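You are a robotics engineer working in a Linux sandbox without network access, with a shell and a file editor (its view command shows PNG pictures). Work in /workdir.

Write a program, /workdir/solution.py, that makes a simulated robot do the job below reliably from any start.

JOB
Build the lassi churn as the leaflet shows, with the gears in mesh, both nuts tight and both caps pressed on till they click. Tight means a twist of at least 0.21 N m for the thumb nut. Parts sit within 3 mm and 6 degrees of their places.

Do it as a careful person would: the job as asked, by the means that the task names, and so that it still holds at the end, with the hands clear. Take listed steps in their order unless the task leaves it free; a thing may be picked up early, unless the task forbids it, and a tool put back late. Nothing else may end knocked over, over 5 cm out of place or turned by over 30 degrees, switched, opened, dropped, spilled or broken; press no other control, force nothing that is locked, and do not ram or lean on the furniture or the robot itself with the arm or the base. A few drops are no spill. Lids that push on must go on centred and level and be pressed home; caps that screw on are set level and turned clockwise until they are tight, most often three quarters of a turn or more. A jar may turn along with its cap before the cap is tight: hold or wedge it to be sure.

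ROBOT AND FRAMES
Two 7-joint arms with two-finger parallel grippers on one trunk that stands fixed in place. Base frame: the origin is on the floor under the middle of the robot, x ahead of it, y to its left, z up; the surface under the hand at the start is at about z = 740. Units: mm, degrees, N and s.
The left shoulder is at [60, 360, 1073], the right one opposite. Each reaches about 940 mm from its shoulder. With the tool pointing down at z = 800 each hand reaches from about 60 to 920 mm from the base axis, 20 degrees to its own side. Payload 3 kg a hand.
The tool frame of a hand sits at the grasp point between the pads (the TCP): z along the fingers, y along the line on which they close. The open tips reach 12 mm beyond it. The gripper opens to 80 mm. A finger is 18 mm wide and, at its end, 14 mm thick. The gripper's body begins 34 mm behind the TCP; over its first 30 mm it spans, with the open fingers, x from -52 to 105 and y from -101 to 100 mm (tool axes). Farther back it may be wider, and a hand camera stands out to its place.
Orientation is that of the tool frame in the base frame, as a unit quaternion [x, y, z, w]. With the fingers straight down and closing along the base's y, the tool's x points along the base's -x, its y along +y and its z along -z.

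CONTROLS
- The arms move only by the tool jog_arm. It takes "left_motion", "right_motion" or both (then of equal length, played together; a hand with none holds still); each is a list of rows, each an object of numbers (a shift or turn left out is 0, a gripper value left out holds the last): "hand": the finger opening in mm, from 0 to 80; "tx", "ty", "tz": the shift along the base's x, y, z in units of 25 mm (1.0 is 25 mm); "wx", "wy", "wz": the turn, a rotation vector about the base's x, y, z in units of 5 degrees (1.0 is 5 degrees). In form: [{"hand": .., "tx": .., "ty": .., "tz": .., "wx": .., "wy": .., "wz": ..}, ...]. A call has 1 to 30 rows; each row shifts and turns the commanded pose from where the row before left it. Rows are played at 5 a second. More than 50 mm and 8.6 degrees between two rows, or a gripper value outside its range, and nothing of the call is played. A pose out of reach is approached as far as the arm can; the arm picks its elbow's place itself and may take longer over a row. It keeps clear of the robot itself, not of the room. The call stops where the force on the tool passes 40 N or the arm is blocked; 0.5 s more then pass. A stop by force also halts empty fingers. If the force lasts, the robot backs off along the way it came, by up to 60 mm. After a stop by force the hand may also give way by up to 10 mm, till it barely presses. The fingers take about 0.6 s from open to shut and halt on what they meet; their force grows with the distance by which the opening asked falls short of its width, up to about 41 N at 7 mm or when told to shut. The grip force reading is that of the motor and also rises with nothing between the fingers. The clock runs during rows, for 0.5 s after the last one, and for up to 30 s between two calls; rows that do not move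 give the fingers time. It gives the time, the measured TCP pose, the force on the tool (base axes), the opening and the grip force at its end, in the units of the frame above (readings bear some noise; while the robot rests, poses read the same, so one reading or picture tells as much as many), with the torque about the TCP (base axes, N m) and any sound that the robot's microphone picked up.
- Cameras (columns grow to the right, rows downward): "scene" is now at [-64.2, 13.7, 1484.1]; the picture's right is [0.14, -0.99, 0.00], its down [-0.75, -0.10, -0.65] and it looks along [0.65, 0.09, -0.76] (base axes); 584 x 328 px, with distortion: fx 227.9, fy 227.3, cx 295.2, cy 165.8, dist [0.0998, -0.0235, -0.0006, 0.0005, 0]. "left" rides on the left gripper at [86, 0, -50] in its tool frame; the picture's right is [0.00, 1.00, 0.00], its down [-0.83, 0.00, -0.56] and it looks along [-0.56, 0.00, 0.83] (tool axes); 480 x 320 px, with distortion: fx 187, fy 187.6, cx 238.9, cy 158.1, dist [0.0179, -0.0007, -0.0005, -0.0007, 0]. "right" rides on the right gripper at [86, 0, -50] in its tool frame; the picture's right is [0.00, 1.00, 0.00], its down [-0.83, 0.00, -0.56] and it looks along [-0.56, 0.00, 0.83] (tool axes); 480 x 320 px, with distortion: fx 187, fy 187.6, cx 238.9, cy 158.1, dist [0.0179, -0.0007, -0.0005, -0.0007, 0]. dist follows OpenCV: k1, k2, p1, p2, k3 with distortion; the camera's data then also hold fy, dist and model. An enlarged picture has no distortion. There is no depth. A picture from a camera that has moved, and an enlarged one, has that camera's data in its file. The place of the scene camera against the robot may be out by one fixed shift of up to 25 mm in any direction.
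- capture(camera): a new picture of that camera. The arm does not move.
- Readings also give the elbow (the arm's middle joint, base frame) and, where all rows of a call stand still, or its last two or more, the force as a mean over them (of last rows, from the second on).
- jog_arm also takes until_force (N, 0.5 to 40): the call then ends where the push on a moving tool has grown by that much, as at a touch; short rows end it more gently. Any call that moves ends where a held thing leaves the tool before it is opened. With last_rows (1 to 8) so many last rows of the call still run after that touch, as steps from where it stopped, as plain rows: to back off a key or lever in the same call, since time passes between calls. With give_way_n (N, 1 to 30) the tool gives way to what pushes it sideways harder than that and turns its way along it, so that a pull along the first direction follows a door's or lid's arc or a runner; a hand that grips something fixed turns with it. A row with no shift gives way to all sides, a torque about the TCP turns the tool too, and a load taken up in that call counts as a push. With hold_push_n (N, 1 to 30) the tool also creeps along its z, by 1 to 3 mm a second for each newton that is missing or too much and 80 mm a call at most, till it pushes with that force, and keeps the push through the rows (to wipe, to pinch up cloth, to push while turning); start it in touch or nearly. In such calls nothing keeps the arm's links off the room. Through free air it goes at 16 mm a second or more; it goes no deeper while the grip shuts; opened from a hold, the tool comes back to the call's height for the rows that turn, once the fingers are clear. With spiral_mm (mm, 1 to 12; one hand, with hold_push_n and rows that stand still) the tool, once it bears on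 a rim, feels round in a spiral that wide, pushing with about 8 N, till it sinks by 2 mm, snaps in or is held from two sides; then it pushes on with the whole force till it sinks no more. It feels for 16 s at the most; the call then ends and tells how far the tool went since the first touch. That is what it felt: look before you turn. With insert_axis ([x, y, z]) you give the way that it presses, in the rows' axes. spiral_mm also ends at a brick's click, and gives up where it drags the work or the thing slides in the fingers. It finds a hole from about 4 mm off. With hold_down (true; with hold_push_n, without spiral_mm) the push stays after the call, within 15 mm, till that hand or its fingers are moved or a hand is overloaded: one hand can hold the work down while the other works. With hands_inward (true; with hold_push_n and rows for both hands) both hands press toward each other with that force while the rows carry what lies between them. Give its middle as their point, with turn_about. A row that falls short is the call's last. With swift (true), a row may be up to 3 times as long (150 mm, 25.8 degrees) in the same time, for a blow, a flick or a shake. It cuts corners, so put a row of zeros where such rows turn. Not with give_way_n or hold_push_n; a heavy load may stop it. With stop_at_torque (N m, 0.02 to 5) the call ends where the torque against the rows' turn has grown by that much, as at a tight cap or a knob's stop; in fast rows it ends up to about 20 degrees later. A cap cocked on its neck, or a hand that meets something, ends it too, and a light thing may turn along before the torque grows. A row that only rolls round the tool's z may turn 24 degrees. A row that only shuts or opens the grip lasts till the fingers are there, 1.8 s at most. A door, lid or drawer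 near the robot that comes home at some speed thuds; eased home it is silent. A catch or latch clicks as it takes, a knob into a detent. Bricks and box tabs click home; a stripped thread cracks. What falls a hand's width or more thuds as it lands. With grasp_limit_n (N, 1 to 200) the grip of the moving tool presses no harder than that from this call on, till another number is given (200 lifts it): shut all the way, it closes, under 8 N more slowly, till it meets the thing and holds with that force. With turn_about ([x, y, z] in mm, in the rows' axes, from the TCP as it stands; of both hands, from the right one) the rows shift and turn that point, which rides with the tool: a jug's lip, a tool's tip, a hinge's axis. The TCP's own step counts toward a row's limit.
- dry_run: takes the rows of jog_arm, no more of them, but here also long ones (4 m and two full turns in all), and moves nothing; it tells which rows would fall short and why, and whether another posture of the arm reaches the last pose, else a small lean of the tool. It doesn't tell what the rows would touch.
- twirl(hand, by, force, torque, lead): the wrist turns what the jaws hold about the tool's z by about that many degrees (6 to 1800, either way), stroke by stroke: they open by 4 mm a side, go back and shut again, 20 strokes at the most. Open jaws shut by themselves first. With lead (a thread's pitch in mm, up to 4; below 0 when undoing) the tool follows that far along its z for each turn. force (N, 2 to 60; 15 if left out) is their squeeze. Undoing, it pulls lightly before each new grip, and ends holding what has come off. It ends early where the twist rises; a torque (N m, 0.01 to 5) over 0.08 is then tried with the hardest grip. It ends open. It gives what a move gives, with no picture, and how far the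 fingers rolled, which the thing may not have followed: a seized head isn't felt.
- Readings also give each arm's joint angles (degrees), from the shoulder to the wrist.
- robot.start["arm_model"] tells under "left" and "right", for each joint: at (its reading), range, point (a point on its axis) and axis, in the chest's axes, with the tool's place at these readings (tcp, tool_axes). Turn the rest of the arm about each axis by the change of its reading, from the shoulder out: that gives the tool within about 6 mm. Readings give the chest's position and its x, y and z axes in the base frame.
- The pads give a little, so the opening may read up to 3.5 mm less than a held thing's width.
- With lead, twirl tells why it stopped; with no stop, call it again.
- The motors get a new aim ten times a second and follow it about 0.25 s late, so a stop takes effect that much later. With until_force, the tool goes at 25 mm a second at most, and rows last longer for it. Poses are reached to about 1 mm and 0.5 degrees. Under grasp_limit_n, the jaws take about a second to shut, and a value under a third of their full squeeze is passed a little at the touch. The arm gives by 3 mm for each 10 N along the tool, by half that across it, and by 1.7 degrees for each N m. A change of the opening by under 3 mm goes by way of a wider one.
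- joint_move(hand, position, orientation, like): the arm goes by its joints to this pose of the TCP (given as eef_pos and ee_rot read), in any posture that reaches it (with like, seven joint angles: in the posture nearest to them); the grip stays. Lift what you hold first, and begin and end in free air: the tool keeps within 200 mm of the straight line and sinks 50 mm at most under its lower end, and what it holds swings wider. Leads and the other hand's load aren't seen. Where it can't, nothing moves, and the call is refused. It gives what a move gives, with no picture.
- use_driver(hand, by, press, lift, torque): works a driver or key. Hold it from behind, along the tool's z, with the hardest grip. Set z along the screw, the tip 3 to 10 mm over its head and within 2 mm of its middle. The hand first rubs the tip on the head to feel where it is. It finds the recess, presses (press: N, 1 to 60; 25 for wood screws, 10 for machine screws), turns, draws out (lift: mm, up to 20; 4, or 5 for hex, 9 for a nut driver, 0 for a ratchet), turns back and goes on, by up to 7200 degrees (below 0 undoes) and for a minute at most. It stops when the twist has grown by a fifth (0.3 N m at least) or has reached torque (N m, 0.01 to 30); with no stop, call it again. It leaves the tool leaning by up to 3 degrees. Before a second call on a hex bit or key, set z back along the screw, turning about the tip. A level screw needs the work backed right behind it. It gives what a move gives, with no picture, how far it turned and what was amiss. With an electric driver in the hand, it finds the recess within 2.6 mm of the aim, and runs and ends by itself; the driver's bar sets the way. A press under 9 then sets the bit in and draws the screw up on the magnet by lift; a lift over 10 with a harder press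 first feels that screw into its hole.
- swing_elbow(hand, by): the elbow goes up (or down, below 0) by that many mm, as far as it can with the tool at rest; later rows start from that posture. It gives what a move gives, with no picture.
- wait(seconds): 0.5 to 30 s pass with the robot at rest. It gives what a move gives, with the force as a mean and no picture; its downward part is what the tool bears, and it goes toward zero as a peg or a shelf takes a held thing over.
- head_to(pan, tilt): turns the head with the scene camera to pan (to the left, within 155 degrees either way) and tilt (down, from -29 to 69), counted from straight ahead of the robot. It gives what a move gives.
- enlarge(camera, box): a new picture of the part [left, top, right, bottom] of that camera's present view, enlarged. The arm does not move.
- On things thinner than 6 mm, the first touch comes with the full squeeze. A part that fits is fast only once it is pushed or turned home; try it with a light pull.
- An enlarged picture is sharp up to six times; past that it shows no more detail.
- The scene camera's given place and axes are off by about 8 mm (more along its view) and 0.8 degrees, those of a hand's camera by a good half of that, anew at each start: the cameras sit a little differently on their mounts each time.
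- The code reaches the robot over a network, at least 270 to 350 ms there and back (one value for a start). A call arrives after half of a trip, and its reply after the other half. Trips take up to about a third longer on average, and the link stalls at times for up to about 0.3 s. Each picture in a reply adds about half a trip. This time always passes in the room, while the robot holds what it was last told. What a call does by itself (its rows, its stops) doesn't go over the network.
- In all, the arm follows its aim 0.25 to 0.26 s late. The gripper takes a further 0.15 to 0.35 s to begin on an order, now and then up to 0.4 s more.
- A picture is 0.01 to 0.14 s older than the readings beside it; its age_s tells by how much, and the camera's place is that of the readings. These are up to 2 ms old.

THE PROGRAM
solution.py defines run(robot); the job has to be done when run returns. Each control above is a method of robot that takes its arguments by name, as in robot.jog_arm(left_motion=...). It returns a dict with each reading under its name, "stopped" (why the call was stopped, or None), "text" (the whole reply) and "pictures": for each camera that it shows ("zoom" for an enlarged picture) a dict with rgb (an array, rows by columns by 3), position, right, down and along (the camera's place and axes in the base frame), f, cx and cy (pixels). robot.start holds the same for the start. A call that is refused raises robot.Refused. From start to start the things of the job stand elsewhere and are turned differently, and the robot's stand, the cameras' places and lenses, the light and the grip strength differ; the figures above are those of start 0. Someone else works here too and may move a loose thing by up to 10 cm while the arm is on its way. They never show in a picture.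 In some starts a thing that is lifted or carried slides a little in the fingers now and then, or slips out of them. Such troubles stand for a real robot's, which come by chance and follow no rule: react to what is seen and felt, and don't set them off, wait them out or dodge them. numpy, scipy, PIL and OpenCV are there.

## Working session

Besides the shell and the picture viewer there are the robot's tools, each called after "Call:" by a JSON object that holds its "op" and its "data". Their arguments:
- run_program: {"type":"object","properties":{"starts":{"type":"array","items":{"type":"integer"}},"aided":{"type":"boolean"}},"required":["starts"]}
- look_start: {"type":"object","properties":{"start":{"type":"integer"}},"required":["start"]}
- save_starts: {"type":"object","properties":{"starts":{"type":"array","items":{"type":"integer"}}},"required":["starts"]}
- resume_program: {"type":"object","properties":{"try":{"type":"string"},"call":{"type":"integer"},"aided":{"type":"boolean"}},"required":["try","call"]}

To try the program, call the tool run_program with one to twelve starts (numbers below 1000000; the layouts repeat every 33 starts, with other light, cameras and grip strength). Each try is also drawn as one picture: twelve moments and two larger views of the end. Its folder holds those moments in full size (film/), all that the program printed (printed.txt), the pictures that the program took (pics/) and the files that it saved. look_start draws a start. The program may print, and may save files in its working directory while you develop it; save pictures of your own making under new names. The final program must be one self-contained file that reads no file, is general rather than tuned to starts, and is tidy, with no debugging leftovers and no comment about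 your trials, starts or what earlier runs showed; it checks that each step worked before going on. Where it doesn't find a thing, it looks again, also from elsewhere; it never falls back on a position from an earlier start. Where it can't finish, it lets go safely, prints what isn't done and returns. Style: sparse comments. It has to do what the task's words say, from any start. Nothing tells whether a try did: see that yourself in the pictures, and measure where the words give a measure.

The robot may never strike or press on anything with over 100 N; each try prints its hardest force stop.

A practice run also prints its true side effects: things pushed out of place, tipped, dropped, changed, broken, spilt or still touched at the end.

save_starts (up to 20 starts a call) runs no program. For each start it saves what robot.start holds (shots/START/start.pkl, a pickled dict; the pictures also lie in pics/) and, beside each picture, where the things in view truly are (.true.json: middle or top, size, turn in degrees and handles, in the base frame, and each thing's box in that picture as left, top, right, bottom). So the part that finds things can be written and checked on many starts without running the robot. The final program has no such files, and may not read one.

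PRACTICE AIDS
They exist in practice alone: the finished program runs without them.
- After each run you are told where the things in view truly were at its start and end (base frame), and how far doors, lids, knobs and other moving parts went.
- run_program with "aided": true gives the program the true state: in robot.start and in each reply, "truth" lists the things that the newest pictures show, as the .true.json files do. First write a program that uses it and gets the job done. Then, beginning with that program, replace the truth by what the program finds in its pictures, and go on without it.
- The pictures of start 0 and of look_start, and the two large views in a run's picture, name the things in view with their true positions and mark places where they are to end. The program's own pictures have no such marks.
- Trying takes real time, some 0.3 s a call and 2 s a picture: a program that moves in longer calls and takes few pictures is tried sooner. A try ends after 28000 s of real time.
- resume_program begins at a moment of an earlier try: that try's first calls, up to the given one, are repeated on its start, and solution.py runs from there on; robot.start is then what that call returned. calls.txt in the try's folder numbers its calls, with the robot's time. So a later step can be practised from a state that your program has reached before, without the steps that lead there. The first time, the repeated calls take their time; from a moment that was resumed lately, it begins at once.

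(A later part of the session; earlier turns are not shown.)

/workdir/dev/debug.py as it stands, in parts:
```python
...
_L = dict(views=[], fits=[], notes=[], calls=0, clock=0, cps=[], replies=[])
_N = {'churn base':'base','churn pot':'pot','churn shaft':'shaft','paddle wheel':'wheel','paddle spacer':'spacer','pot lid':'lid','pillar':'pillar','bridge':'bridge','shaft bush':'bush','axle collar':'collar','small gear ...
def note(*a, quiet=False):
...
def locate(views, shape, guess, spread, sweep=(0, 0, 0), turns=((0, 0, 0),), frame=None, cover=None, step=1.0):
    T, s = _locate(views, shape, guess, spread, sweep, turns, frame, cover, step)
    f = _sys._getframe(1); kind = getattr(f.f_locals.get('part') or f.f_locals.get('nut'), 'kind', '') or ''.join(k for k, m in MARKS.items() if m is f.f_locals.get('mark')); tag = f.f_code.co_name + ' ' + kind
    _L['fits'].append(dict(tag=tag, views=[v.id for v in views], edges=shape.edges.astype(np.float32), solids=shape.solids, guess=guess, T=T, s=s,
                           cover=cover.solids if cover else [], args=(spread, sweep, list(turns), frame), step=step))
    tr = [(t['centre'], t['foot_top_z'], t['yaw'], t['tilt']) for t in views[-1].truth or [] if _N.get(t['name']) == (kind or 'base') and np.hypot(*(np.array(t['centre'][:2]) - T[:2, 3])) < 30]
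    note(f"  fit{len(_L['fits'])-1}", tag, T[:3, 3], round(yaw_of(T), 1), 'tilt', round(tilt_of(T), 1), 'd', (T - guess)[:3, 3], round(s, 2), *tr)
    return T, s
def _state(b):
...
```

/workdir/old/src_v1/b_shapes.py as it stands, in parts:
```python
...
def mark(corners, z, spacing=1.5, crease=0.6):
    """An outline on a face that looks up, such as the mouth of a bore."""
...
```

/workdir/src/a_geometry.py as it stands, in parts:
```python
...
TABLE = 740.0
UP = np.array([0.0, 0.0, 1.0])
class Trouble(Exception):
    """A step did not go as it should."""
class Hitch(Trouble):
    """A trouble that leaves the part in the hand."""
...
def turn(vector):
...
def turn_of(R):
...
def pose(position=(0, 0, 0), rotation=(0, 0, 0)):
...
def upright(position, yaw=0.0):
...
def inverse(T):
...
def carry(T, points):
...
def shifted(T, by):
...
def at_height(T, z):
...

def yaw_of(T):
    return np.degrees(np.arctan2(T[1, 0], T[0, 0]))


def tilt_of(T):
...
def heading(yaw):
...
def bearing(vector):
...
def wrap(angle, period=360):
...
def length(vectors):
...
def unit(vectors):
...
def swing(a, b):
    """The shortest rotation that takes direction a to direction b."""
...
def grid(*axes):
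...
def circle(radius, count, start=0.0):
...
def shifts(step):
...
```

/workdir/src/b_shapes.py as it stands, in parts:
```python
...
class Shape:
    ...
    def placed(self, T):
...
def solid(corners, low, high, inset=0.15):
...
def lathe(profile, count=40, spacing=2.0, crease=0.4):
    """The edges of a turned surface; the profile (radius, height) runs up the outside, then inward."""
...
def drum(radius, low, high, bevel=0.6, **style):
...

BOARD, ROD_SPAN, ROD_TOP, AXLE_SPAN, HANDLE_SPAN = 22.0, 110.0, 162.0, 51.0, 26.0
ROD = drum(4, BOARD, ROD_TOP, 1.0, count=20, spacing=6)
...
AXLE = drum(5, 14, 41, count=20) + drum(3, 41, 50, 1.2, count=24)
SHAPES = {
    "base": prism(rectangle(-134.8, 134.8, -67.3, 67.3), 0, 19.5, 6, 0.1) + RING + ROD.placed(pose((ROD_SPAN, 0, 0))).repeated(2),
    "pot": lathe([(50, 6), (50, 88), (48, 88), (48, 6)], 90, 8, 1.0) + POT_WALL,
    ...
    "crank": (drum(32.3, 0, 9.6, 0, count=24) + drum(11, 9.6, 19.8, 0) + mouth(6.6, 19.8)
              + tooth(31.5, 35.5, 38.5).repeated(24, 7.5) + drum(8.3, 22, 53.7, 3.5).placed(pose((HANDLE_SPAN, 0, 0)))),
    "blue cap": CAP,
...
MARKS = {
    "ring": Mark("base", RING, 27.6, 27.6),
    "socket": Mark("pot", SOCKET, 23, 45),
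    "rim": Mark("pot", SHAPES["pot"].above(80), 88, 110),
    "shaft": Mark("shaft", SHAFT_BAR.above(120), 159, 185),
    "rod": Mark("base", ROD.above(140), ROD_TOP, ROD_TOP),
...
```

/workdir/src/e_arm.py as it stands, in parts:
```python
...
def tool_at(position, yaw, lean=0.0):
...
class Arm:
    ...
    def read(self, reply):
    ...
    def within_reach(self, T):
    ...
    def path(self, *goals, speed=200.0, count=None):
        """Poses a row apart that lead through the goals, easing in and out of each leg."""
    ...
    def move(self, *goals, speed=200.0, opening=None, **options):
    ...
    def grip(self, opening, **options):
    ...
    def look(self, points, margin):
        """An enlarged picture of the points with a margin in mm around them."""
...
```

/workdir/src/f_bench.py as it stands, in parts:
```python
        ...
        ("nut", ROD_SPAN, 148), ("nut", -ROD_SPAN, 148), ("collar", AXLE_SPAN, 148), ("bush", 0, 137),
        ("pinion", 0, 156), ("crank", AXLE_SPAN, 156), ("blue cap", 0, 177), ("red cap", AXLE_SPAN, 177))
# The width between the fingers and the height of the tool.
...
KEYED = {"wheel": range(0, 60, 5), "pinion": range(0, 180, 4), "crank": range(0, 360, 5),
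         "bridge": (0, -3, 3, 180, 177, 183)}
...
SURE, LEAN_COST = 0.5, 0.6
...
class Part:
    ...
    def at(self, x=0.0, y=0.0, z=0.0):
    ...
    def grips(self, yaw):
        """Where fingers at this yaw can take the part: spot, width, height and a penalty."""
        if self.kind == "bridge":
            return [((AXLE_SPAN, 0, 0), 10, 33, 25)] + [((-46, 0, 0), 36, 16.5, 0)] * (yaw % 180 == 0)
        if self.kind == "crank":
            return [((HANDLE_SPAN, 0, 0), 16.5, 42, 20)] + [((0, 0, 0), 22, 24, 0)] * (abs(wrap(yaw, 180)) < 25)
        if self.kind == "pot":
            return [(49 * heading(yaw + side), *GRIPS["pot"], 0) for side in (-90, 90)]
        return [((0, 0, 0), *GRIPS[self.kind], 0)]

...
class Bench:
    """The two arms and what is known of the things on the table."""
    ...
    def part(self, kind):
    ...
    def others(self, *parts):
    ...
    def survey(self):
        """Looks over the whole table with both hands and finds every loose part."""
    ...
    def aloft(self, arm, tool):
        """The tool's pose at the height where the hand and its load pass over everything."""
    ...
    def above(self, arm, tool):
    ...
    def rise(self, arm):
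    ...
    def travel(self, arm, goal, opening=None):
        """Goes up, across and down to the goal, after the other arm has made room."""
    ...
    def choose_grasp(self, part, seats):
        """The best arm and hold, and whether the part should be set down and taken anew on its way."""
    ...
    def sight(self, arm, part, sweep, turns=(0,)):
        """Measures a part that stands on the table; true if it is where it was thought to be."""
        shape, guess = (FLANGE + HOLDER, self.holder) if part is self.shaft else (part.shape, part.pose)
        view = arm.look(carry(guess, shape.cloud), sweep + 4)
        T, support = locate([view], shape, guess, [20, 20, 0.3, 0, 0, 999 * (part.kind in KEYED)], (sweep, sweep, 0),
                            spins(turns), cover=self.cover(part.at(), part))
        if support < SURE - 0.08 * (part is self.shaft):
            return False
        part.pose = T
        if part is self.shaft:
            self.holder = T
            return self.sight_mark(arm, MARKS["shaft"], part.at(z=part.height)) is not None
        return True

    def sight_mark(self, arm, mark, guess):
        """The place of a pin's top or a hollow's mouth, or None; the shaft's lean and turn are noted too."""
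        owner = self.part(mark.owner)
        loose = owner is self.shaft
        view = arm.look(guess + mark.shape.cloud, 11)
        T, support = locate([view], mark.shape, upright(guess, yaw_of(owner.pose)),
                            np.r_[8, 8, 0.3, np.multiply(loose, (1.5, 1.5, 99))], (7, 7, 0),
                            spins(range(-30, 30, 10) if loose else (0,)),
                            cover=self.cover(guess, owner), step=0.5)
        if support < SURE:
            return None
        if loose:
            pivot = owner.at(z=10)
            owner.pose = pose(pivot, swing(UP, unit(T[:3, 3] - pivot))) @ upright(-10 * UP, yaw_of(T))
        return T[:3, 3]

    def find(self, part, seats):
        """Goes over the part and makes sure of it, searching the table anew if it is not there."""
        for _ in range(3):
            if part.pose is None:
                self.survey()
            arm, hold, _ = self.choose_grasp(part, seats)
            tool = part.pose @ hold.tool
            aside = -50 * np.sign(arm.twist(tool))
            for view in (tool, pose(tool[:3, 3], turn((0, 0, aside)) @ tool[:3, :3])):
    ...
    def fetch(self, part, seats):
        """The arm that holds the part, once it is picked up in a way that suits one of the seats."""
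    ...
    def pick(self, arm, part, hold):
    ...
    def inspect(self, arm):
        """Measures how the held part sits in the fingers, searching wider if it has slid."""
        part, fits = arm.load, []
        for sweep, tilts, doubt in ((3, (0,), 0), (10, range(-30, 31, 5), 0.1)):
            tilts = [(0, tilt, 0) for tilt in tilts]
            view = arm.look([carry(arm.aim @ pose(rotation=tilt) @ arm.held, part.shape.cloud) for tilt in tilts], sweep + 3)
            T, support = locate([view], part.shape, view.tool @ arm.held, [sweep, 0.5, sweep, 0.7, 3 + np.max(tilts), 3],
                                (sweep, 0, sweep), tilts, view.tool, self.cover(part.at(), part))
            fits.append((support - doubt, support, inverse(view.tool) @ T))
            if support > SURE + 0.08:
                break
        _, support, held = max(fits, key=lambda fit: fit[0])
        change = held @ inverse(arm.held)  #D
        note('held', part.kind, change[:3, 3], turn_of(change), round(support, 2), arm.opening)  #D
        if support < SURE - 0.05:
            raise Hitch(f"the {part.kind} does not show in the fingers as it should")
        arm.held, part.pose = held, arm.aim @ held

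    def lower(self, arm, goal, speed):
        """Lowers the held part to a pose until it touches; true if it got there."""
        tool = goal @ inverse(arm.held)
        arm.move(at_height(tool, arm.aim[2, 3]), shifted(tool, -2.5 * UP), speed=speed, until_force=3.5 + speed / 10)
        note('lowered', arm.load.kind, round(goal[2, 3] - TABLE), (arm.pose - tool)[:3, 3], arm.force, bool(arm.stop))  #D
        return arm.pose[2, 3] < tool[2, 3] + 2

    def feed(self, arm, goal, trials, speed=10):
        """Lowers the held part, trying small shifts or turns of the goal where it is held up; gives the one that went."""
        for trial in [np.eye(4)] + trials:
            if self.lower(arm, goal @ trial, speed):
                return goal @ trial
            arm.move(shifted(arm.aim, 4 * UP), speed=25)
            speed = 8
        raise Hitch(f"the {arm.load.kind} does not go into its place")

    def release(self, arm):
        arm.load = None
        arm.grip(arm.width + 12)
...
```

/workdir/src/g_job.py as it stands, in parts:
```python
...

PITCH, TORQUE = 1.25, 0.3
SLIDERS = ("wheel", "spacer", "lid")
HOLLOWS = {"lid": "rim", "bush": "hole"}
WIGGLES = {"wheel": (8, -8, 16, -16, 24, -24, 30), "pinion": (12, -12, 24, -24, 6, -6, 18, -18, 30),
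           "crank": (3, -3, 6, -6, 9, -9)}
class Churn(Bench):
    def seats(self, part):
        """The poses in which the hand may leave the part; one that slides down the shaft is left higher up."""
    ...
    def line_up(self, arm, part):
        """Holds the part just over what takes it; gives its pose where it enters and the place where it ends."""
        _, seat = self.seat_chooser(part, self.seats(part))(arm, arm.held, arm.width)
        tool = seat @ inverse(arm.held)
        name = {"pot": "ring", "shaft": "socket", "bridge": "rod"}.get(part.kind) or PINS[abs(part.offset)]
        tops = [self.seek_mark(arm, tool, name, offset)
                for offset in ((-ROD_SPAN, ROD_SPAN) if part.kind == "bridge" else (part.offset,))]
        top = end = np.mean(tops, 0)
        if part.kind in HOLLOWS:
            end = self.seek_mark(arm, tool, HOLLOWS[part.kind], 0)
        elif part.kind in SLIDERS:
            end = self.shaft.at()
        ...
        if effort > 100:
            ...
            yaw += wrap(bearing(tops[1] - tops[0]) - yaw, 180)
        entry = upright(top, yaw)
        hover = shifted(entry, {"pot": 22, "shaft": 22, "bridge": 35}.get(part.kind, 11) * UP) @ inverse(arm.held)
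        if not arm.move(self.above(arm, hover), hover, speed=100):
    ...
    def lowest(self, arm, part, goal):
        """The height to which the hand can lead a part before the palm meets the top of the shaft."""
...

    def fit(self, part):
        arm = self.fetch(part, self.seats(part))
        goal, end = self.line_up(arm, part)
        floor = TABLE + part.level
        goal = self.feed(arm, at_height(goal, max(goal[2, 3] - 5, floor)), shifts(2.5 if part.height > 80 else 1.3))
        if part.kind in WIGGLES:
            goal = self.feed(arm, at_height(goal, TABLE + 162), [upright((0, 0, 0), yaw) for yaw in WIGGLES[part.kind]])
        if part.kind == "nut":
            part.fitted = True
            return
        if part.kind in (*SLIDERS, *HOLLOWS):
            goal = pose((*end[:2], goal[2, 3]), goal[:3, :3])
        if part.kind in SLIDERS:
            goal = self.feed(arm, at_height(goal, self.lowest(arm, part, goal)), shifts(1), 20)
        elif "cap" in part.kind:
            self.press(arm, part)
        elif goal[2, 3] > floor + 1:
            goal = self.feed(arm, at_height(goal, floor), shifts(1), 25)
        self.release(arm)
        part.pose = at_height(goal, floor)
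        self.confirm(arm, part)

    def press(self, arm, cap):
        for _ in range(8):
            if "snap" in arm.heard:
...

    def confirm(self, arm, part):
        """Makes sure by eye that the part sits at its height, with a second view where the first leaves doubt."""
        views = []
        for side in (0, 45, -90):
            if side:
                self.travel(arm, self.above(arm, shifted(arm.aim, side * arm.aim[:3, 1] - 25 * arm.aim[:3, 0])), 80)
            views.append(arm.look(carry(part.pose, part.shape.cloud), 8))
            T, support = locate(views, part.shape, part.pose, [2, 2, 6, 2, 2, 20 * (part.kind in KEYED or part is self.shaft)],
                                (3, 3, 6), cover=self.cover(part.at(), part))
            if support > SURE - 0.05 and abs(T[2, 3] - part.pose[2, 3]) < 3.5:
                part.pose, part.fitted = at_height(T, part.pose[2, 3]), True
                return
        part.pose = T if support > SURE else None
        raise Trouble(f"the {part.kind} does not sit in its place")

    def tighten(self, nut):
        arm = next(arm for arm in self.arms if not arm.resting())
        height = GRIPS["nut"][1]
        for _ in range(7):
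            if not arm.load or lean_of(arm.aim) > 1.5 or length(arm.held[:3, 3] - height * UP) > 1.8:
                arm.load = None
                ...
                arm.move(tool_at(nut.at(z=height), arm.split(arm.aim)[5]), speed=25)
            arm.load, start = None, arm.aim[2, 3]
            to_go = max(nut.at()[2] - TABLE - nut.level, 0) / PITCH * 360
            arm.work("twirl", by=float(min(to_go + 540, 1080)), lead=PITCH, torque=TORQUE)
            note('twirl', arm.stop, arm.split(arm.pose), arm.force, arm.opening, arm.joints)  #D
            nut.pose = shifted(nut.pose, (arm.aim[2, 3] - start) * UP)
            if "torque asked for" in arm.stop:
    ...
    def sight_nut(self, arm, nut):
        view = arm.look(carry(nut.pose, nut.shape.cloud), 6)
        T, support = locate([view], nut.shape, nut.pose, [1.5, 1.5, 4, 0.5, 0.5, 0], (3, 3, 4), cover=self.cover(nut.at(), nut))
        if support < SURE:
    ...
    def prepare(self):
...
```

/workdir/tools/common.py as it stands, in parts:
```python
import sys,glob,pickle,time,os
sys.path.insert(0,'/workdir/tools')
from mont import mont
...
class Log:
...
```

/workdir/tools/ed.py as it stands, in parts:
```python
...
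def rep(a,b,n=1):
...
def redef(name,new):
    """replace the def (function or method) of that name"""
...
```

```bash
cd /workdir && cat > /tmp/p.py <<'E'
import sys; sys.path.insert(0,'/workdir/tools')
from ed import *
rep("162.0, 51.0, 26.0","162.0, 51.0, 24.4")
rep('''SHAPES = {
''','''HANDLE = (lathe([(4.9, 9.6), (4.9, 22), (8.9, 27.2), (8.9, 49.5), (5.8, 53.8), (0, 53.8)], crease=0.2)
          + solid(circle(4.7, 12), 9.6, 27) + solid(circle(8.6, 20), 27, 50))
SHAPES = {
''')
rep("drum(8.3, 22, 53.7, 3.5).placed(","HANDLE.placed(")
rep("((HANDLE_SPAN, 0, 0), 16.5, 42, 20)","((HANDLE_SPAN, 0, 0), 17.8, 42, 20)")
rep('''def yaw_of(T):''','''def slid_to(T, z):
    """The pose moved along its own axis to a height."""
    return shifted(T, (z - T[2, 3]) / T[2, 2] * T[:3, 2])


def yaw_of(T):''')
redef('sight_mark','''
    def sight_mark(self, arm, mark, guess):
        """The place of a pin's top or a hollow's mouth, or None."""
        owner = self.part(mark.owner)
        if owner is self.shaft:
            return self.sight_shaft(arm)
        view = arm.look(guess + mark.shape.cloud, 12)
        T, support = locate([view], mark.shape, pose(guess), [8, 8, 0.3, 0, 0, 0], (8, 8, 0),
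                            cover=self.cover(guess, owner), step=0.5)
        return T[:3, 3] if support > SURE else None

    def sight_shaft(self, arm):
        """Measures the lean and turn of the shaft, which stands loosely on its foot; gives its top or None."""
        shaft, shape, pivot = self.shaft, MARKS["shaft"].shape, self.shaft.at(z=10)
        guess = pose(pivot + (shaft.height - 10) * UP)
        view = arm.look(carry(guess, shape.cloud), 14)
        turns = [turn_of(turn((*lean, 0)) @ turn((0, 0, yaw))) for lean in [(0, 0), *circle(2.8, 6)] for yaw in range(0, 60, 10)]
        T, support = locate([view], shape, guess, [2, 2, 0.3, 4, 4, 999], (4, 4, 0), turns, pose(pivot),
                            self.cover(pivot, shaft), step=0.5)
        if support < SURE:
            return None
        shaft.pose = pose(pivot, swing(UP, unit(T[:3, 3] - pivot))) @ upright(-10 * UP, yaw_of(T))
        return T[:3, 3]
''')
rep('return self.sight_mark(arm, MARKS["shaft"], part.at(z=part.height)) is not None','return self.sight_shaft(arm) is not None')
rep('''        for sweep, tilts, doubt in ((3, (0,), 0), (10, range(-30, 31, 5), 0.1)):
            tilts = [(0, tilt, 0) for tilt in tilts]
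''','''        wide = grid((0,), (0, -3, 3, -6, 6, *range(10, 31, 5), *range(-30, -9, 5)), (0, -3, 3) if part.kind in KEYED else (0,))
        for sweep, tilts, doubt in ((3, [(0, 0, 0)], 0), (10, wide, 0.1)):
''')
rep("[sweep, 0.5, sweep, 0.7, 3 + np.max(tilts), 3]","[sweep, 0.5, sweep, sweep / 4, 3 + np.max(tilts), 3]")
redef('lower','''
    def lower(self, arm, goal, speed):
        """Lowers the held part along its axis to a pose, or until it touches; true if it got there."""
        start, end = (slid_to(goal, z) @ inverse(arm.held) for z in (arm.load.at()[2], goal[2, 3] - 2.5))
        arm.move(start, end, speed=speed, until_force=3.5 + speed / 10)
        note('lowered', arm.load.kind, round(goal[2, 3] - TABLE), (arm.pose - end)[:3, 3] - 2.5 * UP, arm.force, bool(arm.stop))  #D
        return arm.pose[2, 3] < end[2, 3] + 4.5
''')
redef('feed','''
    def feed(self, arm, goal, trials, speed=10):
        """Lowers the held part, trying small shifts or turns of the goal where it is held up; gives the one that went."""
        for count, trial in enumerate([np.eye(4)] + trials):
            if self.lower(arm, goal @ trial, 8 if count else speed):
                return goal @ trial
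            arm.move(shifted(arm.aim, 4 * UP), speed=25)
            if count % 5 == 1:
                self.inspect(arm)
        raise Hitch(f"the {arm.load.kind} does not go into its place")
''')
rep('''        entry = upright(top, yaw)
        hover = shifted(entry, {"pot": 22, "shaft": 22, "bridge": 35}.get(part.kind, 11) * UP) @ inverse(arm.held)''',
'''        entry = pose(top, swing(UP, self.shaft.pose[:3, 2] if part.kind in SLIDERS else UP) @ turn((0, 0, yaw)))
        hover = entry @ pose({"pot": 22, "shaft": 22, "bridge": 35}.get(part.kind, 11) * UP) @ inverse(arm.held)''')
redef('fit','''
    def fit(self, part):
        arm = self.fetch(part, self.seats(part))
        goal, end = self.line_up(arm, part)
        floor = TABLE + part.level
        goal = self.feed(arm, slid_to(goal, max(goal[2, 3] - 5, floor)), shifts(2.5 if part.height > 80 else 1.3))
        if part.kind in (*WIGGLES, *SLIDERS, *HOLLOWS):
            trials = [upright((0, 0, 0), yaw) for yaw in WIGGLES.get(part.kind, ())] + shifts(1)
            goal = self.feed(arm, slid_to(goal, TABLE + PAST_SHOULDER), trials[:13])
        if part.kind == "nut":
            part.fitted = True
            return
        if part.kind in (*SLIDERS, *HOLLOWS):
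            goal = upright((*end[:2], goal[2, 3]), yaw_of(goal))
        if part.kind in SLIDERS:
            goal = self.feed(arm, at_height(goal, self.lowest(arm, part, goal)), shifts(1), 20)
        elif "cap" in part.kind:
            self.press(arm, part)
        elif goal[2, 3] > floor + 1:
            goal = self.feed(arm, at_height(goal, floor), shifts(1), 25)
        self.release(arm)
        part.pose = at_height(goal, floor)
        self.confirm(arm, part)
''')
rep("PITCH, TORQUE = 1.25, 0.3","PITCH, TORQUE, PAST_SHOULDER = 1.25, 0.3, 162")
redef('confirm','''
    def confirm(self, arm, part):
        """Makes sure by eye that the part sits at its height, with more views where the first leaves doubt."""
        views = []
        for side in (0, 45, -90):
            if side:
                self.travel(arm, self.above(arm, shifted(arm.aim, side * arm.aim[:3, 1] - 25 * arm.aim[:3, 0])), 80)
            if part is self.shaft:
                part.fitted = self.sight_shaft(arm) is not None
            else:
                views.append(arm.look(carry(part.pose, part.shape.cloud), 8))
                T, support = locate(views, part.shape, part.pose, [3, 3, 6, 2, 2, 20 * (part.kind in KEYED)], (4, 4, 6),
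                                    cover=self.cover(part.at(), part))
                if support > SURE - 0.05 and abs(T[2, 3] - part.pose[2, 3]) < 3.5:
                    part.pose, part.fitted = at_height(T, part.pose[2, 3]), True
            if part.fitted:
                return
        part.pose = T if views and support > SURE else None
        raise Trouble(f"the {part.kind} does not sit in its place")
''')
rep('lead=PITCH, torque=TORQUE)','force=30.0, lead=PITCH, torque=TORQUE)')
rep('''            arm.load, start = None, arm.aim[2, 3]
''','''            arm.load, start = None, arm.aim
''')
rep("nut.pose = shifted(nut.pose, (arm.aim[2, 3] - start) * UP)","nut.pose = shifted(nut.pose, (arm.aim - start)[:3, 3])")
rep('''        view = arm.look(carry(nut.pose, nut.shape.cloud), 6)
        T, support = locate([view], nut.shape, nut.pose, [1.5, 1.5, 4, 0.5, 0.5, 0], (3, 3, 4), cover''','''        view = arm.look(carry(nut.pose, nut.shape.cloud), 8)
        T, support = locate([view], nut.shape, nut.pose, [3, 3, 4, 0.5, 0.5, 0], (6, 6, 6), cover''')
E
python3 /tmp/p.py && sed -i "s/kind = getattr(f.f_locals.get('part') or f.f_locals.get('nut'), 'kind', '')/kind = getattr(f.f_locals.get('part') or f.f_locals.get('nut') or f.f_locals.get('shaft'), 'kind', '')/" dev/debug.py && python3 tools/build.py dev && cat > /tmp/t.py <<'E'
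exec(open('/workdir/tools/common.py').read())
shape=MARKS['shaft'].shape
for r in ('016_start8','016_start10','016_start11','016_start14','016_start5'):
    G=Log(r); out=[]
    for i,f in enumerate(G.fits):
        if f['tag'] in('confirm shaft','sight_mark shaft'):
            vs,sh,cov,f=G.fit(i); v=vs[-1]
            top=f['guess'][:3,3]+(159*UP if 'confirm' in f['tag'] else 0); pivot=top-149*UP
            turns = [turn_of(turn((*lean, 0)) @ turn((0, 0, yaw))) for lean in [(0, 0), *circle(2.8, 6)] for yaw in range(0, 60, 10)]
            t=time.time()
            T,s=locate([v],shape,pose(top),[2,2,.3,4,4,999],(4,4,0),turns,pose(pivot),cov,step=.5)
            tr=[(t_['yaw'],t_['tilt']) for t_ in v.e['truth'] if t_['name']=='churn shaft']
            out.append(f"{i}:{f['s']:.2f}>{s:.2f} t{tilt_of(T):.1f}"+(f"/{tr[0][1]} y{wrap(yaw_of(T)-tr[0][0],60):.0f}" if tr else ''))
    print(r,round(time.time()-t,2),' | '.join(out))
G=Log('016_start13')
for i in (131,132,137):
    vs,sh,cov,f=G.fit(i); v=vs[0]
    wide = grid((0,), (0, -3, 3, -6, 6, *range(10, 31, 5), *range(-30, -9, 5)), (0, -3, 3)); t=time.time()
    T,s=locate(vs,SHAPES['crank'],f['guess'],[10,.5,10,2.5,33,3],(10,0,10),wide,v.tool,cov); print(T[:3,3],yaw_of(T),tilt_of(T),s,time.time()-t)
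E
python3 /tmp/t.py
```

```text
1542 lines
016_start8 0.18 18:0.67>0.68 t2.1/2 y-1 | 20:0.74>0.74 t1.9/2 y-1 | 26:0.36>0.64 t3.2/3 y0 | 27:0.41>0.72 t3.1/3 y0 | 28:0.35>0.73 t3.2/3 y0
016_start10 0.19 18:0.72>0.72 t2.1/2 y-0 | 20:0.67>0.67 t2.0/2 y0 | 25:0.40>0.71 t3.8/3 y0 | 26:0.34>0.69 t3.6/3 y-0 | 27:0.34>0.70 t3.7/3 y0
016_start11 0.21 18:0.81>0.83 t1.9/2 y-0 | 20:0.75>0.76 t1.9/2 y-0 | 25:0.47>0.70 t3.1/3 y-0 | 29:0.34>0.78 t2.6/3 y1 | 30:0.23>0.85 t3.2/3 y-0 | 32:0.83>0.82 t3.4/3 y-0 | 39:0.82>0.82 t0.2/1 y0 | 46:0.78>0.80 t0.8/0 y0 | 53:0.78>0.78 t2.9/3 y0 | 57:0.34>0.77 t3.1/4 y-0 | 58:0.35>0.83 t3.4/4 y0 | 60:0.21>0.81 t3.8/4 y-1 | 61:0.27>0.80 t3.8/4 y-0 | 66:0.41>0.74 t3.5/4 y-0 | 67:0.31>0.85 t3.8/4 y-0 | 69:0.35>0.83 t3.8/4 y-0 | 70:0.18>0.85 t3.8/4 y-0 | 71:0.40>0.74 t3.5/4 y-0 | 72:0.32>0.85 t3.8/4 y-0 | 74:0.17>0.82 t3.8/4 y-0 | 75:0.45>0.78 t3.3/4 y-1 | 80:0.42>0.78 t3.4/4 y-1 | 81:0.32>0.83 t3.8/4 y-1 | 83:0.33>0.86 t3.7/4 y-0 | 84:0.20>0.84 t3.8/4 y-0
016_start14 0.19 18:0.77>0.77 t2.0/2 y-0 | 20:0.70>0.71 t1.9/2 y-0 | 25:0.41>0.72 t3.1/3 y0 | 26:0.41>0.66 t3.1/3 y0 | 27:0.40>0.72 t3.2/3 y0
016_start5 0.26 18:0.60>0.64 t2.0/2 y-0 | 20:0.70>0.69 t1.9/2 y-1 | 25:0.70>0.72 t1.7/2 y-0 | 29:0.76>0.74 t2.2/2 y0 | 36:0.80>0.81 t0.4/0 y0 | 43:0.79>0.80 t0.3/0 y1 | 50:0.79>0.79 t0.6/0 y1 | 108:0.83>0.82 t0.4/0 y1 | 120:0.79>0.77 t0.6/0 y0 | 134:0.90>0.91 t0.1/0 y-1
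[586.13 150.35 947.15] -138.36142347516096 2.15462501453169 0.6742161515220286 1.1566784381866455
[586.1  150.26 947.18] -138.30855029905817 2.061296800522061 0.6609131221876353 1.0775880813598633
[719.72  21.74 775.06] -109.33969367712184 1.3231786741654297 0.713775603723597 0.7423486709594727
```

```bash
cd /workdir && cat > dev/e5.py <<'E'
def _truth_now(kind, near):
    for v in _L['views'][::-1][:12]:
        ts = [t for t in v['truth'] or [] if _N.get(t['name']) == kind and 'centre' in t]
        for t in ts: yield t
def _build(self):
    self.prepare()
    rng = np.random.default_rng(int(abs(self.base.at()[0] * 1000 + self.base.at()[1])))
    kinds = ['shaft', 'pillar', 'nut', 'blue cap', 'red cap', 'bush', 'pinion', 'wheel'] + list(rng.permutation(['spacer', 'collar', 'crank', 'pot', 'lid', 'bridge'])[:4])
    kinds = list(rng.permutation(kinds))
    Bench.chart_parts = lambda self, chart: None
    for group in range(0, 12, 4):
        done = []
        for kind in kinds[group:group + 4]:
            part = self.part(kind); part.staged = True
            try:
                seats = [upright((550, 0, 900), y) for y in range(0, 360, 30)]
                arm, hold, _ = self.choose_grasp(part, seats)
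                self.travel(arm, arm.within_reach(shifted(self.aloft(arm, part.pose @ hold.tool), 15 * UP)), 80)
                if not self.sight(arm, part, 12, KEYED.get(part.kind, (0,))): continue
                arm, hold, _ = self.choose_grasp(part, seats)
                self.pick(arm, part, hold)
                h, lean = rng.uniform(10, 130), rng.uniform(3, 12 if part.look.spread > 45 or kind == 'shaft' else 45)
                goal = arm.within_reach(shifted(arm.aim, h * UP) @ pose(rotation=(0, lean, 0)))
                arm.move(shifted(arm.aim, h * UP), goal)
                arm.load = None
                arm.grip(80); arm.grip(80)
                note('DROP', kind, part.home[:3, 3], round(h), round(lean))
                part.pose = None; done.append(part)
            except Trouble as e:
                note('TROUBLE', e)
                if part.pose is None and part.home is not None: done.append(part)
                for a in self.arms:
                    if a.load: a.load = None; a.grip(80); done.append(part); part.pose = None
            for a in self.arms: self.rise(a)
        n0 = len(_L['views'])
        self.survey()
        _L.setdefault('surveys', []).append((n0, [(self.parts.index(p), p.home) for p in done], _pk.dumps(_state(self))))
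        spots = []
        for part in done:
            twins = [p.at()[:2] for p in self.others() if p.kind == part.kind]
            ts = [t for t in _truth_now(part.kind, None) if all(length(np.array(t['centre'][:2]) - q) > 12 for q in twins)]
            if ts: spots.append((part, ts[0]))
            else: note('GONE', part.kind)
        for part, t in spots:
            c = np.array(t['centre']); arm = self.arms[int(c[1] < 60)]
            n0 = len(_L['views'])
            try:
                for twist in (-55, 0, 55):
                    yaw = bearing(c - arm.shoulder) + twist
                    self.travel(arm, arm.within_reach(self.aloft(arm, tool_at(c - 60 * heading(yaw), yaw))), 80)
                    arm.look(c, max(part.look.spread, part.height / 2) + 18)
            except Trouble as e: note('TROUBLE', e); continue
            note('LANDED', part.kind, part.home[:2, 3], c, c[:2] - part.home[:2, 3], t['tilt'], t['foot_top_z'])
            _L.setdefault('drops', []).append((part.kind, n0, t))
Churn.build = _build
E
python3 tools/build.py dev +dev/e5.py
```

```text
1598 lines
```

Call:
{"op": "run_program", "data": {"starts": [0,2,3,4,6,7,12,15], "aided": true}}

```text
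start 0: the program ran to its end; ended at 582 s after 307 calls; force stops 0; side effects: ch spacer on the floor; picture: runs/017_start0/film.png
truly, at the start (base frame, mm): churn base middle [436.0, 22.0, 821.0], turned 7.0 degrees; churn pot middle [754.0, 401.0, 784.0], turned -63.0 degrees; churn shaft middle [785.0, 266.0, 824.0], turned -101.0 degrees; paddle wheel middle [371.0, 447.0, 749.0], turned 69.0 degrees; paddle wheel middle [550.0, 173.0, 749.0], turned -84.0 degrees; paddle spacer middle [552.0, 414.0, 746.0], turned 113.0 degrees; pot lid middle [371.0, 267.0, 751.0], turned 172.0 degrees; pillar middle [791.0, -24.0, 796.0], turned 110.0 degrees; pillar middle [733.0, -286.0, 796.0], turned -31.0 degrees; bridge middle [719.0, 81.0, 765.0], turned 84.0 degrees; shaft bush middle [630.0, -214.0, 749.0], turned 44.0 degrees; axle collar middle [497.0, -156.0, 744.0], turned -178.0 degrees; small gear middle [552.0, -359.0, 750.0], turned 180.0 degrees; crank gear middle [760.0, -191.0, 767.0], turned 74.0 degrees; thumb nut middle [426.0, -172.0, 747.0], turned 89.0 degrees; thumb nut middle [470.0, 187.0, 747.0], turned -128.0 degrees
truly, at the end (base frame, mm): churn base middle [436.0, 22.0, 821.0], turned 7.0 degrees; churn pot middle [753.0, 402.0, 784.0], turned -62.0 degrees; churn shaft middle [794.0, 211.0, 759.0], turned 94.0 degrees; paddle wheel middle [356.0, 450.0, 749.0], turned 52.0 degrees; paddle wheel middle [550.0, 173.0, 749.0], turned -84.0 degrees; paddle spacer middle [290.0, 484.0, 6.0], turned -115.0 degrees; pot lid middle [371.0, 267.0, 751.0], turned 172.0 degrees; pillar middle [791.0, -24.0, 796.0], turned 110.0 degrees; pillar middle [769.0, -241.0, 754.0], turned -41.0 degrees; bridge middle [719.0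, 84.0, 765.0], turned 84.0 degrees; shaft bush middle [633.0, -227.0, 749.0], turned 42.0 degrees; axle collar middle [497.0, -156.0, 744.0], turned -178.0 degrees; small gear middle [545.0, -365.0, 750.0], turned 178.0 degrees; crank gear middle [758.0, -162.0, 767.0], turned 81.0 degrees; thumb nut middle [422.0, -182.0, 747.0], turned 88.0 degrees; thumb nut middle [470.0, 187.0, 747.0], turned -128.0 degrees
The churn is built.

start 2: the program ran to its end; ended at 524 s after 274 calls; force stops 2, the hardest at 40 N; side effects: none; picture: runs/017_start2/film.png
truly, at the start (base frame, mm): churn base middle [565.0, 59.0, 821.0], turned -91.0 degrees; churn pot middle [845.0, 399.0, 784.0], turned 123.0 degrees; churn shaft middle [709.0, 233.0, 824.0], turned -68.0 degrees; paddle wheel middle [663.0, 337.0, 749.0], turned 90.0 degrees; paddle wheel middle [571.0, 404.0, 749.0], turned -148.0 degrees; paddle spacer middle [665.0, 480.0, 746.0], turned 79.0 degrees; pot lid middle [420.0, 313.0, 751.0], turned -71.0 degrees; pillar middle [857.0, -184.0, 796.0], turned -121.0 degrees; pillar middle [593.0, -232.0, 796.0], turned -160.0 degrees; bridge middle [702.0, 41.0, 765.0], turned -98.0 degrees; shaft bush middle [703.0, -267.0, 749.0], turned 156.0 degrees; axle collar middle [616.0, -113.0, 744.0], turned -73.0 degrees; small gear middle [453.0, -120.0, 750.0], turned 47.0 degrees; crank gear middle [861.0, -261.0, 767.0], turned 177.0 degrees; thumb nut middle [380.0, 66.0, 747.0], turned 166.0 degrees; thumb nut middle [436.0, 62.0, 747.0], turned 133.0 degrees
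truly, at the end (base frame, mm): churn base middle [565.0, 59.0, 821.0], turned -91.0 degrees; churn pot middle [845.0, 399.0, 784.0], turned 123.0 degrees; churn shaft middle [753.0, 188.0, 758.0], turned 10.0 degrees; paddle wheel middle [663.0, 337.0, 749.0], turned 90.0 degrees; paddle wheel middle [536.0, 420.0, 749.0], turned 177.0 degrees; paddle spacer middle [665.0, 480.0, 746.0], turned 79.0 degrees; pot lid middle [420.0, 313.0, 751.0], turned -71.0 degrees; pillar middle [857.0, -184.0, 796.0], turned -121.0 degrees; pillar middle [621.0, -186.0, 754.0], turned 149.0 degrees; bridge middle [701.0, 45.0, 765.0], turned -97.0 degrees; shaft bush middle [703.0, -267.0, 749.0], turned 156.0 degrees; axle collar middle [572.0, -70.0, 766.0], turned -75.0 degrees; small gear middle [451.0, -111.0, 750.0], turned 47.0 degrees; crank gear middle [748.0, -290.0, 767.0], turned 176.0 degrees; thumb nut middle [380.0, 66.0, 747.0], turned 166.0 degrees; thumb nut middle [478.0, 28.0, 747.0], turned -29.0 degrees
The churn is built.

start 3: the program ran to its end; ended at 462 s after 251 calls; force stops 2, the hardest at 40 N; side effects: none; picture: runs/017_start3/film.png
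truly, at the start (base frame, mm): churn base middle [448.0, 77.0, 821.0], turned -172.0 degrees; churn pot middle [764.0, 323.0, 784.0], turned 93.0 degrees; churn shaft middle [765.0, 221.0, 824.0], turned -101.0 degrees; paddle wheel middle [521.0, 409.0, 749.0], turned -75.0 degrees; paddle wheel middle [409.0, 280.0, 749.0], turned -17.0 degrees; paddle spacer middle [863.0, 335.0, 746.0], turned -172.0 degrees; pot lid middle [592.0, 248.0, 751.0], turned -95.0 degrees; pillar middle [560.0, -118.0, 796.0], turned -4.0 degrees; pillar middle [840.0, -312.0, 796.0], turned 27.0 degrees; bridge middle [675.0, 42.0, 765.0], turned 79.0 degrees; shaft bush middle [569.0, -64.0, 749.0], turned -5.0 degrees; axle collar middle [493.0, -314.0, 744.0], turned 76.0 degrees; small gear middle [477.0, -121.0, 750.0], turned -25.0 degrees; crank gear middle [689.0, -266.0, 767.0], turned -139.0 degrees; thumb nut middle [635.0, -384.0, 747.0], turned -125.0 degrees; thumb nut middle [584.0, -176.0, 747.0], turned -170.0 degrees
truly, at the end (base frame, mm): churn base middle [448.0, 77.0, 821.0], turned -172.0 degrees; churn pot middle [764.0, 323.0, 784.0], turned 93.0 degrees; churn shaft middle [769.0, 150.0, 759.0], turned 116.0 degrees; paddle wheel middle [500.0, 419.0, 749.0], turned 6.0 degrees; paddle wheel middle [409.0, 280.0, 749.0], turned -17.0 degrees; pot lid middle [591.0, 250.0, 751.0], turned -94.0 degrees; pillar middle [550.0, -141.0, 796.0], turned -4.0 degrees; pillar middle [840.0, -312.0, 796.0], turned 27.0 degrees; bridge middle [675.0, 42.0, 765.0], turned 79.0 degrees; shaft bush middle [569.0, -64.0, 749.0], turned -5.0 degrees; axle collar middle [451.0, -363.0, 744.0], turned -156.0 degrees; small gear middle [477.0, -121.0, 750.0], turned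 -25.0 degrees; crank gear middle [650.0, -302.0, 767.0], turned -161.0 degrees; thumb nut middle [635.0, -384.0, 747.0], turned -125.0 degrees; thumb nut middle [584.0, -176.0, 747.0], turned -170.0 degrees; shaft cap middle [757.0, -135.0, 747.0], turned 145.0 degrees
The churn is built.

start 4: the program ran to its end; ended at 545 s after 292 calls; force stops 0; side effects: none; picture: runs/017_start4/film.png
truly, at the start (base frame, mm): churn base middle [584.0, 118.0, 821.0], turned -88.0 degrees; churn pot middle [817.0, 451.0, 784.0], turned 123.0 degrees; churn shaft middle [751.0, 304.0, 824.0], turned -91.0 degrees; paddle wheel middle [434.0, 471.0, 749.0], turned 78.0 degrees; paddle wheel middle [618.0, 369.0, 749.0], turned -63.0 degrees; paddle spacer middle [673.0, 518.0, 746.0], turned 110.0 degrees; pot lid middle [473.0, 331.0, 751.0], turned -176.0 degrees; pillar middle [774.0, -69.0, 796.0], turned -148.0 degrees; pillar middle [446.0, -195.0, 796.0], turned -132.0 degrees; bridge middle [723.0, 114.0, 765.0], turned -88.0 degrees; shaft bush middle [777.0, -119.0, 749.0], turned -53.0 degrees; axle collar middle [400.0, 158.0, 744.0], turned 25.0 degrees; small gear middle [503.0, -271.0, 750.0], turned -101.0 degrees; crank gear middle [682.0, -150.0, 767.0], turned 48.0 degrees; thumb nut middle [589.0, -176.0, 747.0], turned 117.0 degrees; thumb nut middle [583.0, -306.0, 747.0], turned 78.0 degrees
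truly, at the end (base frame, mm): churn base middle [584.0, 118.0, 821.0], turned -88.0 degrees; churn pot middle [810.0, 454.0, 784.0], turned 123.0 degrees; churn shaft middle [746.0, 349.0, 746.0], turned -28.0 degrees; paddle wheel middle [430.0, 473.0, 749.0], turned 80.0 degrees; paddle wheel middle [618.0, 369.0, 749.0], turned -63.0 degrees; paddle spacer middle [673.0, 518.0, 746.0], turned 110.0 degrees; pot lid middle [472.0, 334.0, 751.0], turned -176.0 degrees; pillar middle [774.0, -69.0, 796.0], turned -148.0 degrees; pillar middle [473.0, -124.0, 754.0], turned 159.0 degrees; bridge middle [723.0, 117.0, 765.0], turned -87.0 degrees; shaft bush middle [739.0, -164.0, 749.0], turned -28.0 degrees; axle collar middle [400.0, 158.0, 744.0], turned 25.0 degrees; small gear middle [428.0, -298.0, 750.0], turned -93.0 degrees; crank gear middle [675.0, -220.0, 767.0], turned 17.0 degrees; thumb nut middle [589.0, -176.0, 747.0], turned 117.0 degrees; thumb nut middle [584.0, -307.0, 747.0], turned 55.0 degrees
The churn is built.

start 6: the program ran to its end; ended at 562 s after 296 calls; force stops 0; side effects: none; picture: runs/017_start6/film.png
truly, at the start (base frame, mm): churn base middle [533.0, 145.0, 821.0], turned 22.0 degrees; churn pot middle [801.0, 447.0, 784.0], turned 37.0 degrees; churn shaft middle [658.0, 361.0, 824.0], turned -68.0 degrees; paddle wheel middle [441.0, 468.0, 749.0], turned -73.0 degrees; paddle wheel middle [611.0, 480.0, 749.0], turned 50.0 degrees; paddle spacer middle [384.0, 288.0, 746.0], turned -38.0 degrees; pot lid middle [545.0, 354.0, 751.0], turned -93.0 degrees; pillar middle [474.0, -255.0, 796.0], turned 35.0 degrees; pillar middle [788.0, 44.0, 796.0], turned -18.0 degrees; bridge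 middle [734.0, 108.0, 765.0], turned -90.0 degrees; shaft bush middle [678.0, -14.0, 749.0], turned 21.0 degrees; axle collar middle [842.0, -144.0, 744.0], turned -139.0 degrees; small gear middle [546.0, -73.0, 750.0], turned 144.0 degrees; crank gear middle [713.0, -97.0, 767.0], turned -150.0 degrees; thumb nut middle [433.0, -57.0, 747.0], turned -156.0 degrees; thumb nut middle [669.0, -243.0, 747.0], turned 24.0 degrees
truly, at the end (base frame, mm): churn base middle [533.0, 145.0, 821.0], turned 22.0 degrees; churn pot middle [801.0, 447.0, 784.0], turned 37.0 degrees; churn shaft middle [681.0, 304.0, 759.0], turned 142.0 degrees; paddle wheel middle [429.0, 473.0, 749.0], turned -70.0 degrees; paddle wheel middle [611.0, 480.0, 749.0], turned 50.0 degrees; paddle spacer middle [384.0, 288.0, 746.0], turned -38.0 degrees; pot lid middle [543.0, 354.0, 751.0], turned -93.0 degrees; pillar middle [512.0, -190.0, 754.0], turned -30.0 degrees; pillar middle [788.0, 44.0, 796.0], turned -18.0 degrees; bridge middle [734.0, 111.0, 765.0], turned -90.0 degrees; shaft bush middle [687.0, 12.0, 751.0], turned -7.0 degrees; axle collar middle [845.0, -138.0, 744.0], turned 18.0 degrees; small gear middle [552.0, -7.0, 750.0], turned 149.0 degrees; crank gear middle [694.0, -92.0, 767.0], turned -170.0 degrees; thumb nut middle [424.0, -101.0, 747.0], turned 132.0 degrees; thumb nut middle [669.0, -243.0, 747.0], turned 24.0 degrees
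The churn is built.

start 7: the program ran to its end; ended at 591 s after 303 calls; force stops 0; side effects: none; picture: runs/017_start7/film.png
truly, at the start (base frame, mm): churn base middle [403.0, 221.0, 821.0], turned -178.0 degrees; churn pot middle [820.0, 504.0, 784.0], turned -135.0 degrees; churn shaft middle [784.0, 370.0, 824.0], turned -88.0 degrees; paddle wheel middle [420.0, 541.0, 749.0], turned -174.0 degrees; paddle wheel middle [612.0, 463.0, 749.0], turned -89.0 degrees; paddle spacer middle [580.0, 296.0, 746.0], turned 70.0 degrees; pot lid middle [491.0, 396.0, 751.0], turned -23.0 degrees; pillar middle [623.0, 6.0, 796.0], turned -170.0 degrees; pillar middle [616.0, 170.0, 796.0], turned 123.0 degrees; bridge middle [735.0, 175.0, 765.0], turned -90.0 degrees; shaft bush middle [446.0, 74.0, 749.0], turned 124.0 degrees; axle collar middle [788.0, 175.0, 744.0], turned 176.0 degrees; small gear middle [778.0, -189.0, 750.0], turned 149.0 degrees; crank gear middle [410.0, -61.0, 767.0], turned 46.0 degrees; thumb nut middle [530.0, 79.0, 747.0], turned 105.0 degrees; thumb nut middle [754.0, -30.0, 747.0], turned 147.0 degrees
truly, at the end (base frame, mm): churn base middle [403.0, 221.0, 821.0], turned -178.0 degrees; churn pot middle [830.0, 493.0, 784.0], turned -135.0 degrees; churn shaft middle [766.0, 318.0, 746.0], turned -166.0 degrees; paddle wheel middle [406.0, 547.0, 749.0], turned -178.0 degrees; paddle wheel middle [612.0, 463.0, 749.0], turned -89.0 degrees; paddle spacer middle [549.0, 289.0, 746.0], turned 67.0 degrees; pot lid middle [488.0, 399.0, 751.0], turned -23.0 degrees; pillar middle [618.0, 26.0, 796.0], turned -170.0 degrees; pillar middle [616.0, 170.0, 796.0], turned 123.0 degrees; bridge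 middle [735.0, 181.0, 765.0], turned -90.0 degrees; shaft bush middle [464.0, -23.0, 749.0], turned 124.0 degrees; axle collar middle [788.0, 175.0, 744.0], turned 176.0 degrees; small gear middle [765.0, -211.0, 755.0], turned 148.0 degrees; crank gear middle [410.0, -61.0, 767.0], turned 46.0 degrees; thumb nut middle [530.0, 78.0, 747.0], turned 105.0 degrees; thumb nut middle [754.0, -30.0, 747.0], turned 147.0 degrees
The churn is built.

start 12: the program ran to its end; ended at 441 s after 241 calls; force stops 0; side effects: none; picture: runs/017_start12/film.png
truly, at the start (base frame, mm): churn base middle [419.0, 16.0, 821.0], turned 160.0 degrees; churn pot middle [671.0, 336.0, 784.0], turned 95.0 degrees; churn shaft middle [786.0, 267.0, 824.0], turned -97.0 degrees; paddle wheel middle [510.0, 422.0, 749.0], turned -141.0 degrees; paddle wheel middle [634.0, 464.0, 749.0], turned -62.0 degrees; paddle spacer middle [604.0, 218.0, 746.0], turned -108.0 degrees; pot lid middle [413.0, 235.0, 751.0], turned 28.0 degrees; pillar middle [603.0, -92.0, 796.0], turned 60.0 degrees; pillar middle [550.0, -299.0, 796.0], turned 103.0 degrees; bridge middle [721.0, 118.0, 765.0], turned -89.0 degrees; shaft bush middle [489.0, -211.0, 749.0], turned 17.0 degrees; axle collar middle [477.0, -134.0, 744.0], turned -139.0 degrees; small gear middle [661.0, -332.0, 750.0], turned 150.0 degrees; crank gear middle [720.0, -181.0, 767.0], turned 163.0 degrees; thumb nut middle [692.0, -58.0, 747.0], turned 21.0 degrees; thumb nut middle [565.0, 165.0, 747.0], turned -139.0 degrees
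truly, at the end (base frame, mm): 
The churn is built.

start 15: the program ran to its end; ended at 590 s after 306 calls; force stops 0; side effects: none; picture: runs/017_start15/film.png
truly, at the start (base frame, mm): churn base middle [593.0, 173.0, 821.0], turned -91.0 degrees; churn pot middle [870.0, 478.0, 784.0], turned 98.0 degrees; churn shaft middle [728.0, 460.0, 824.0], turned -82.0 degrees; paddle wheel middle [486.0, 578.0, 749.0], turned -154.0 degrees; paddle wheel middle [612.0, 553.0, 749.0], turned -97.0 degrees; paddle spacer middle [379.0, 256.0, 746.0], turned 127.0 degrees; pot lid middle [530.0, 425.0, 751.0], turned -148.0 degrees; pillar middle [697.0, -68.0, 796.0], turned -81.0 degrees; pillar middle [667.0, -159.0, 796.0], turned -59.0 degrees; bridge middle [739.0, 157.0, 765.0], turned -110.0 degrees; shaft bush middle [462.0, 21.0, 749.0], turned 155.0 degrees; axle collar middle [767.0, -273.0, 744.0], turned -100.0 degrees; small gear middle [609.0, -240.0, 750.0], turned -66.0 degrees; crank gear middle [468.0, -91.0, 767.0], turned 13.0 degrees; thumb nut middle [731.0, -143.0, 747.0], turned -75.0 degrees; thumb nut middle [612.0, -129.0, 747.0], turned -169.0 degrees
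truly, at the end (base frame, mm): churn base middle [593.0, 173.0, 821.0], turned -91.0 degrees; churn pot middle [870.0, 478.0, 784.0], turned 98.0 degrees; churn shaft middle [765.0, 424.0, 760.0], turned -138.0 degrees; paddle wheel middle [486.0, 578.0, 749.0], turned -154.0 degrees; paddle wheel middle [583.0, 566.0, 749.0], turned -102.0 degrees; paddle spacer middle [449.0, 275.0, 746.0], turned 115.0 degrees; pot lid middle [529.0, 427.0, 751.0], turned -148.0 degrees; pillar middle [705.0, -44.0, 754.0], turned -20.0 degrees; pillar middle [667.0, -159.0, 796.0], turned -59.0 degrees; bridge middle [747.0, 161.0, 765.0], turned -120.0 degrees; shaft bush middle [463.0, 202.0, 749.0], turned -157.0 degrees; axle collar middle [774.0, -314.0, 744.0], turned 126.0 degrees; small gear middle [551.0, -388.0, 750.0], turned 167.0 degrees; crank gear middle [468.0, -91.0, 767.0], turned 13.0 degrees; thumb nut middle [731.0, -143.0, 747.0], turned -75.0 degrees; thumb nut middle [519.0, -145.0, 747.0], turned -169.0 degrees
The churn is built.
```

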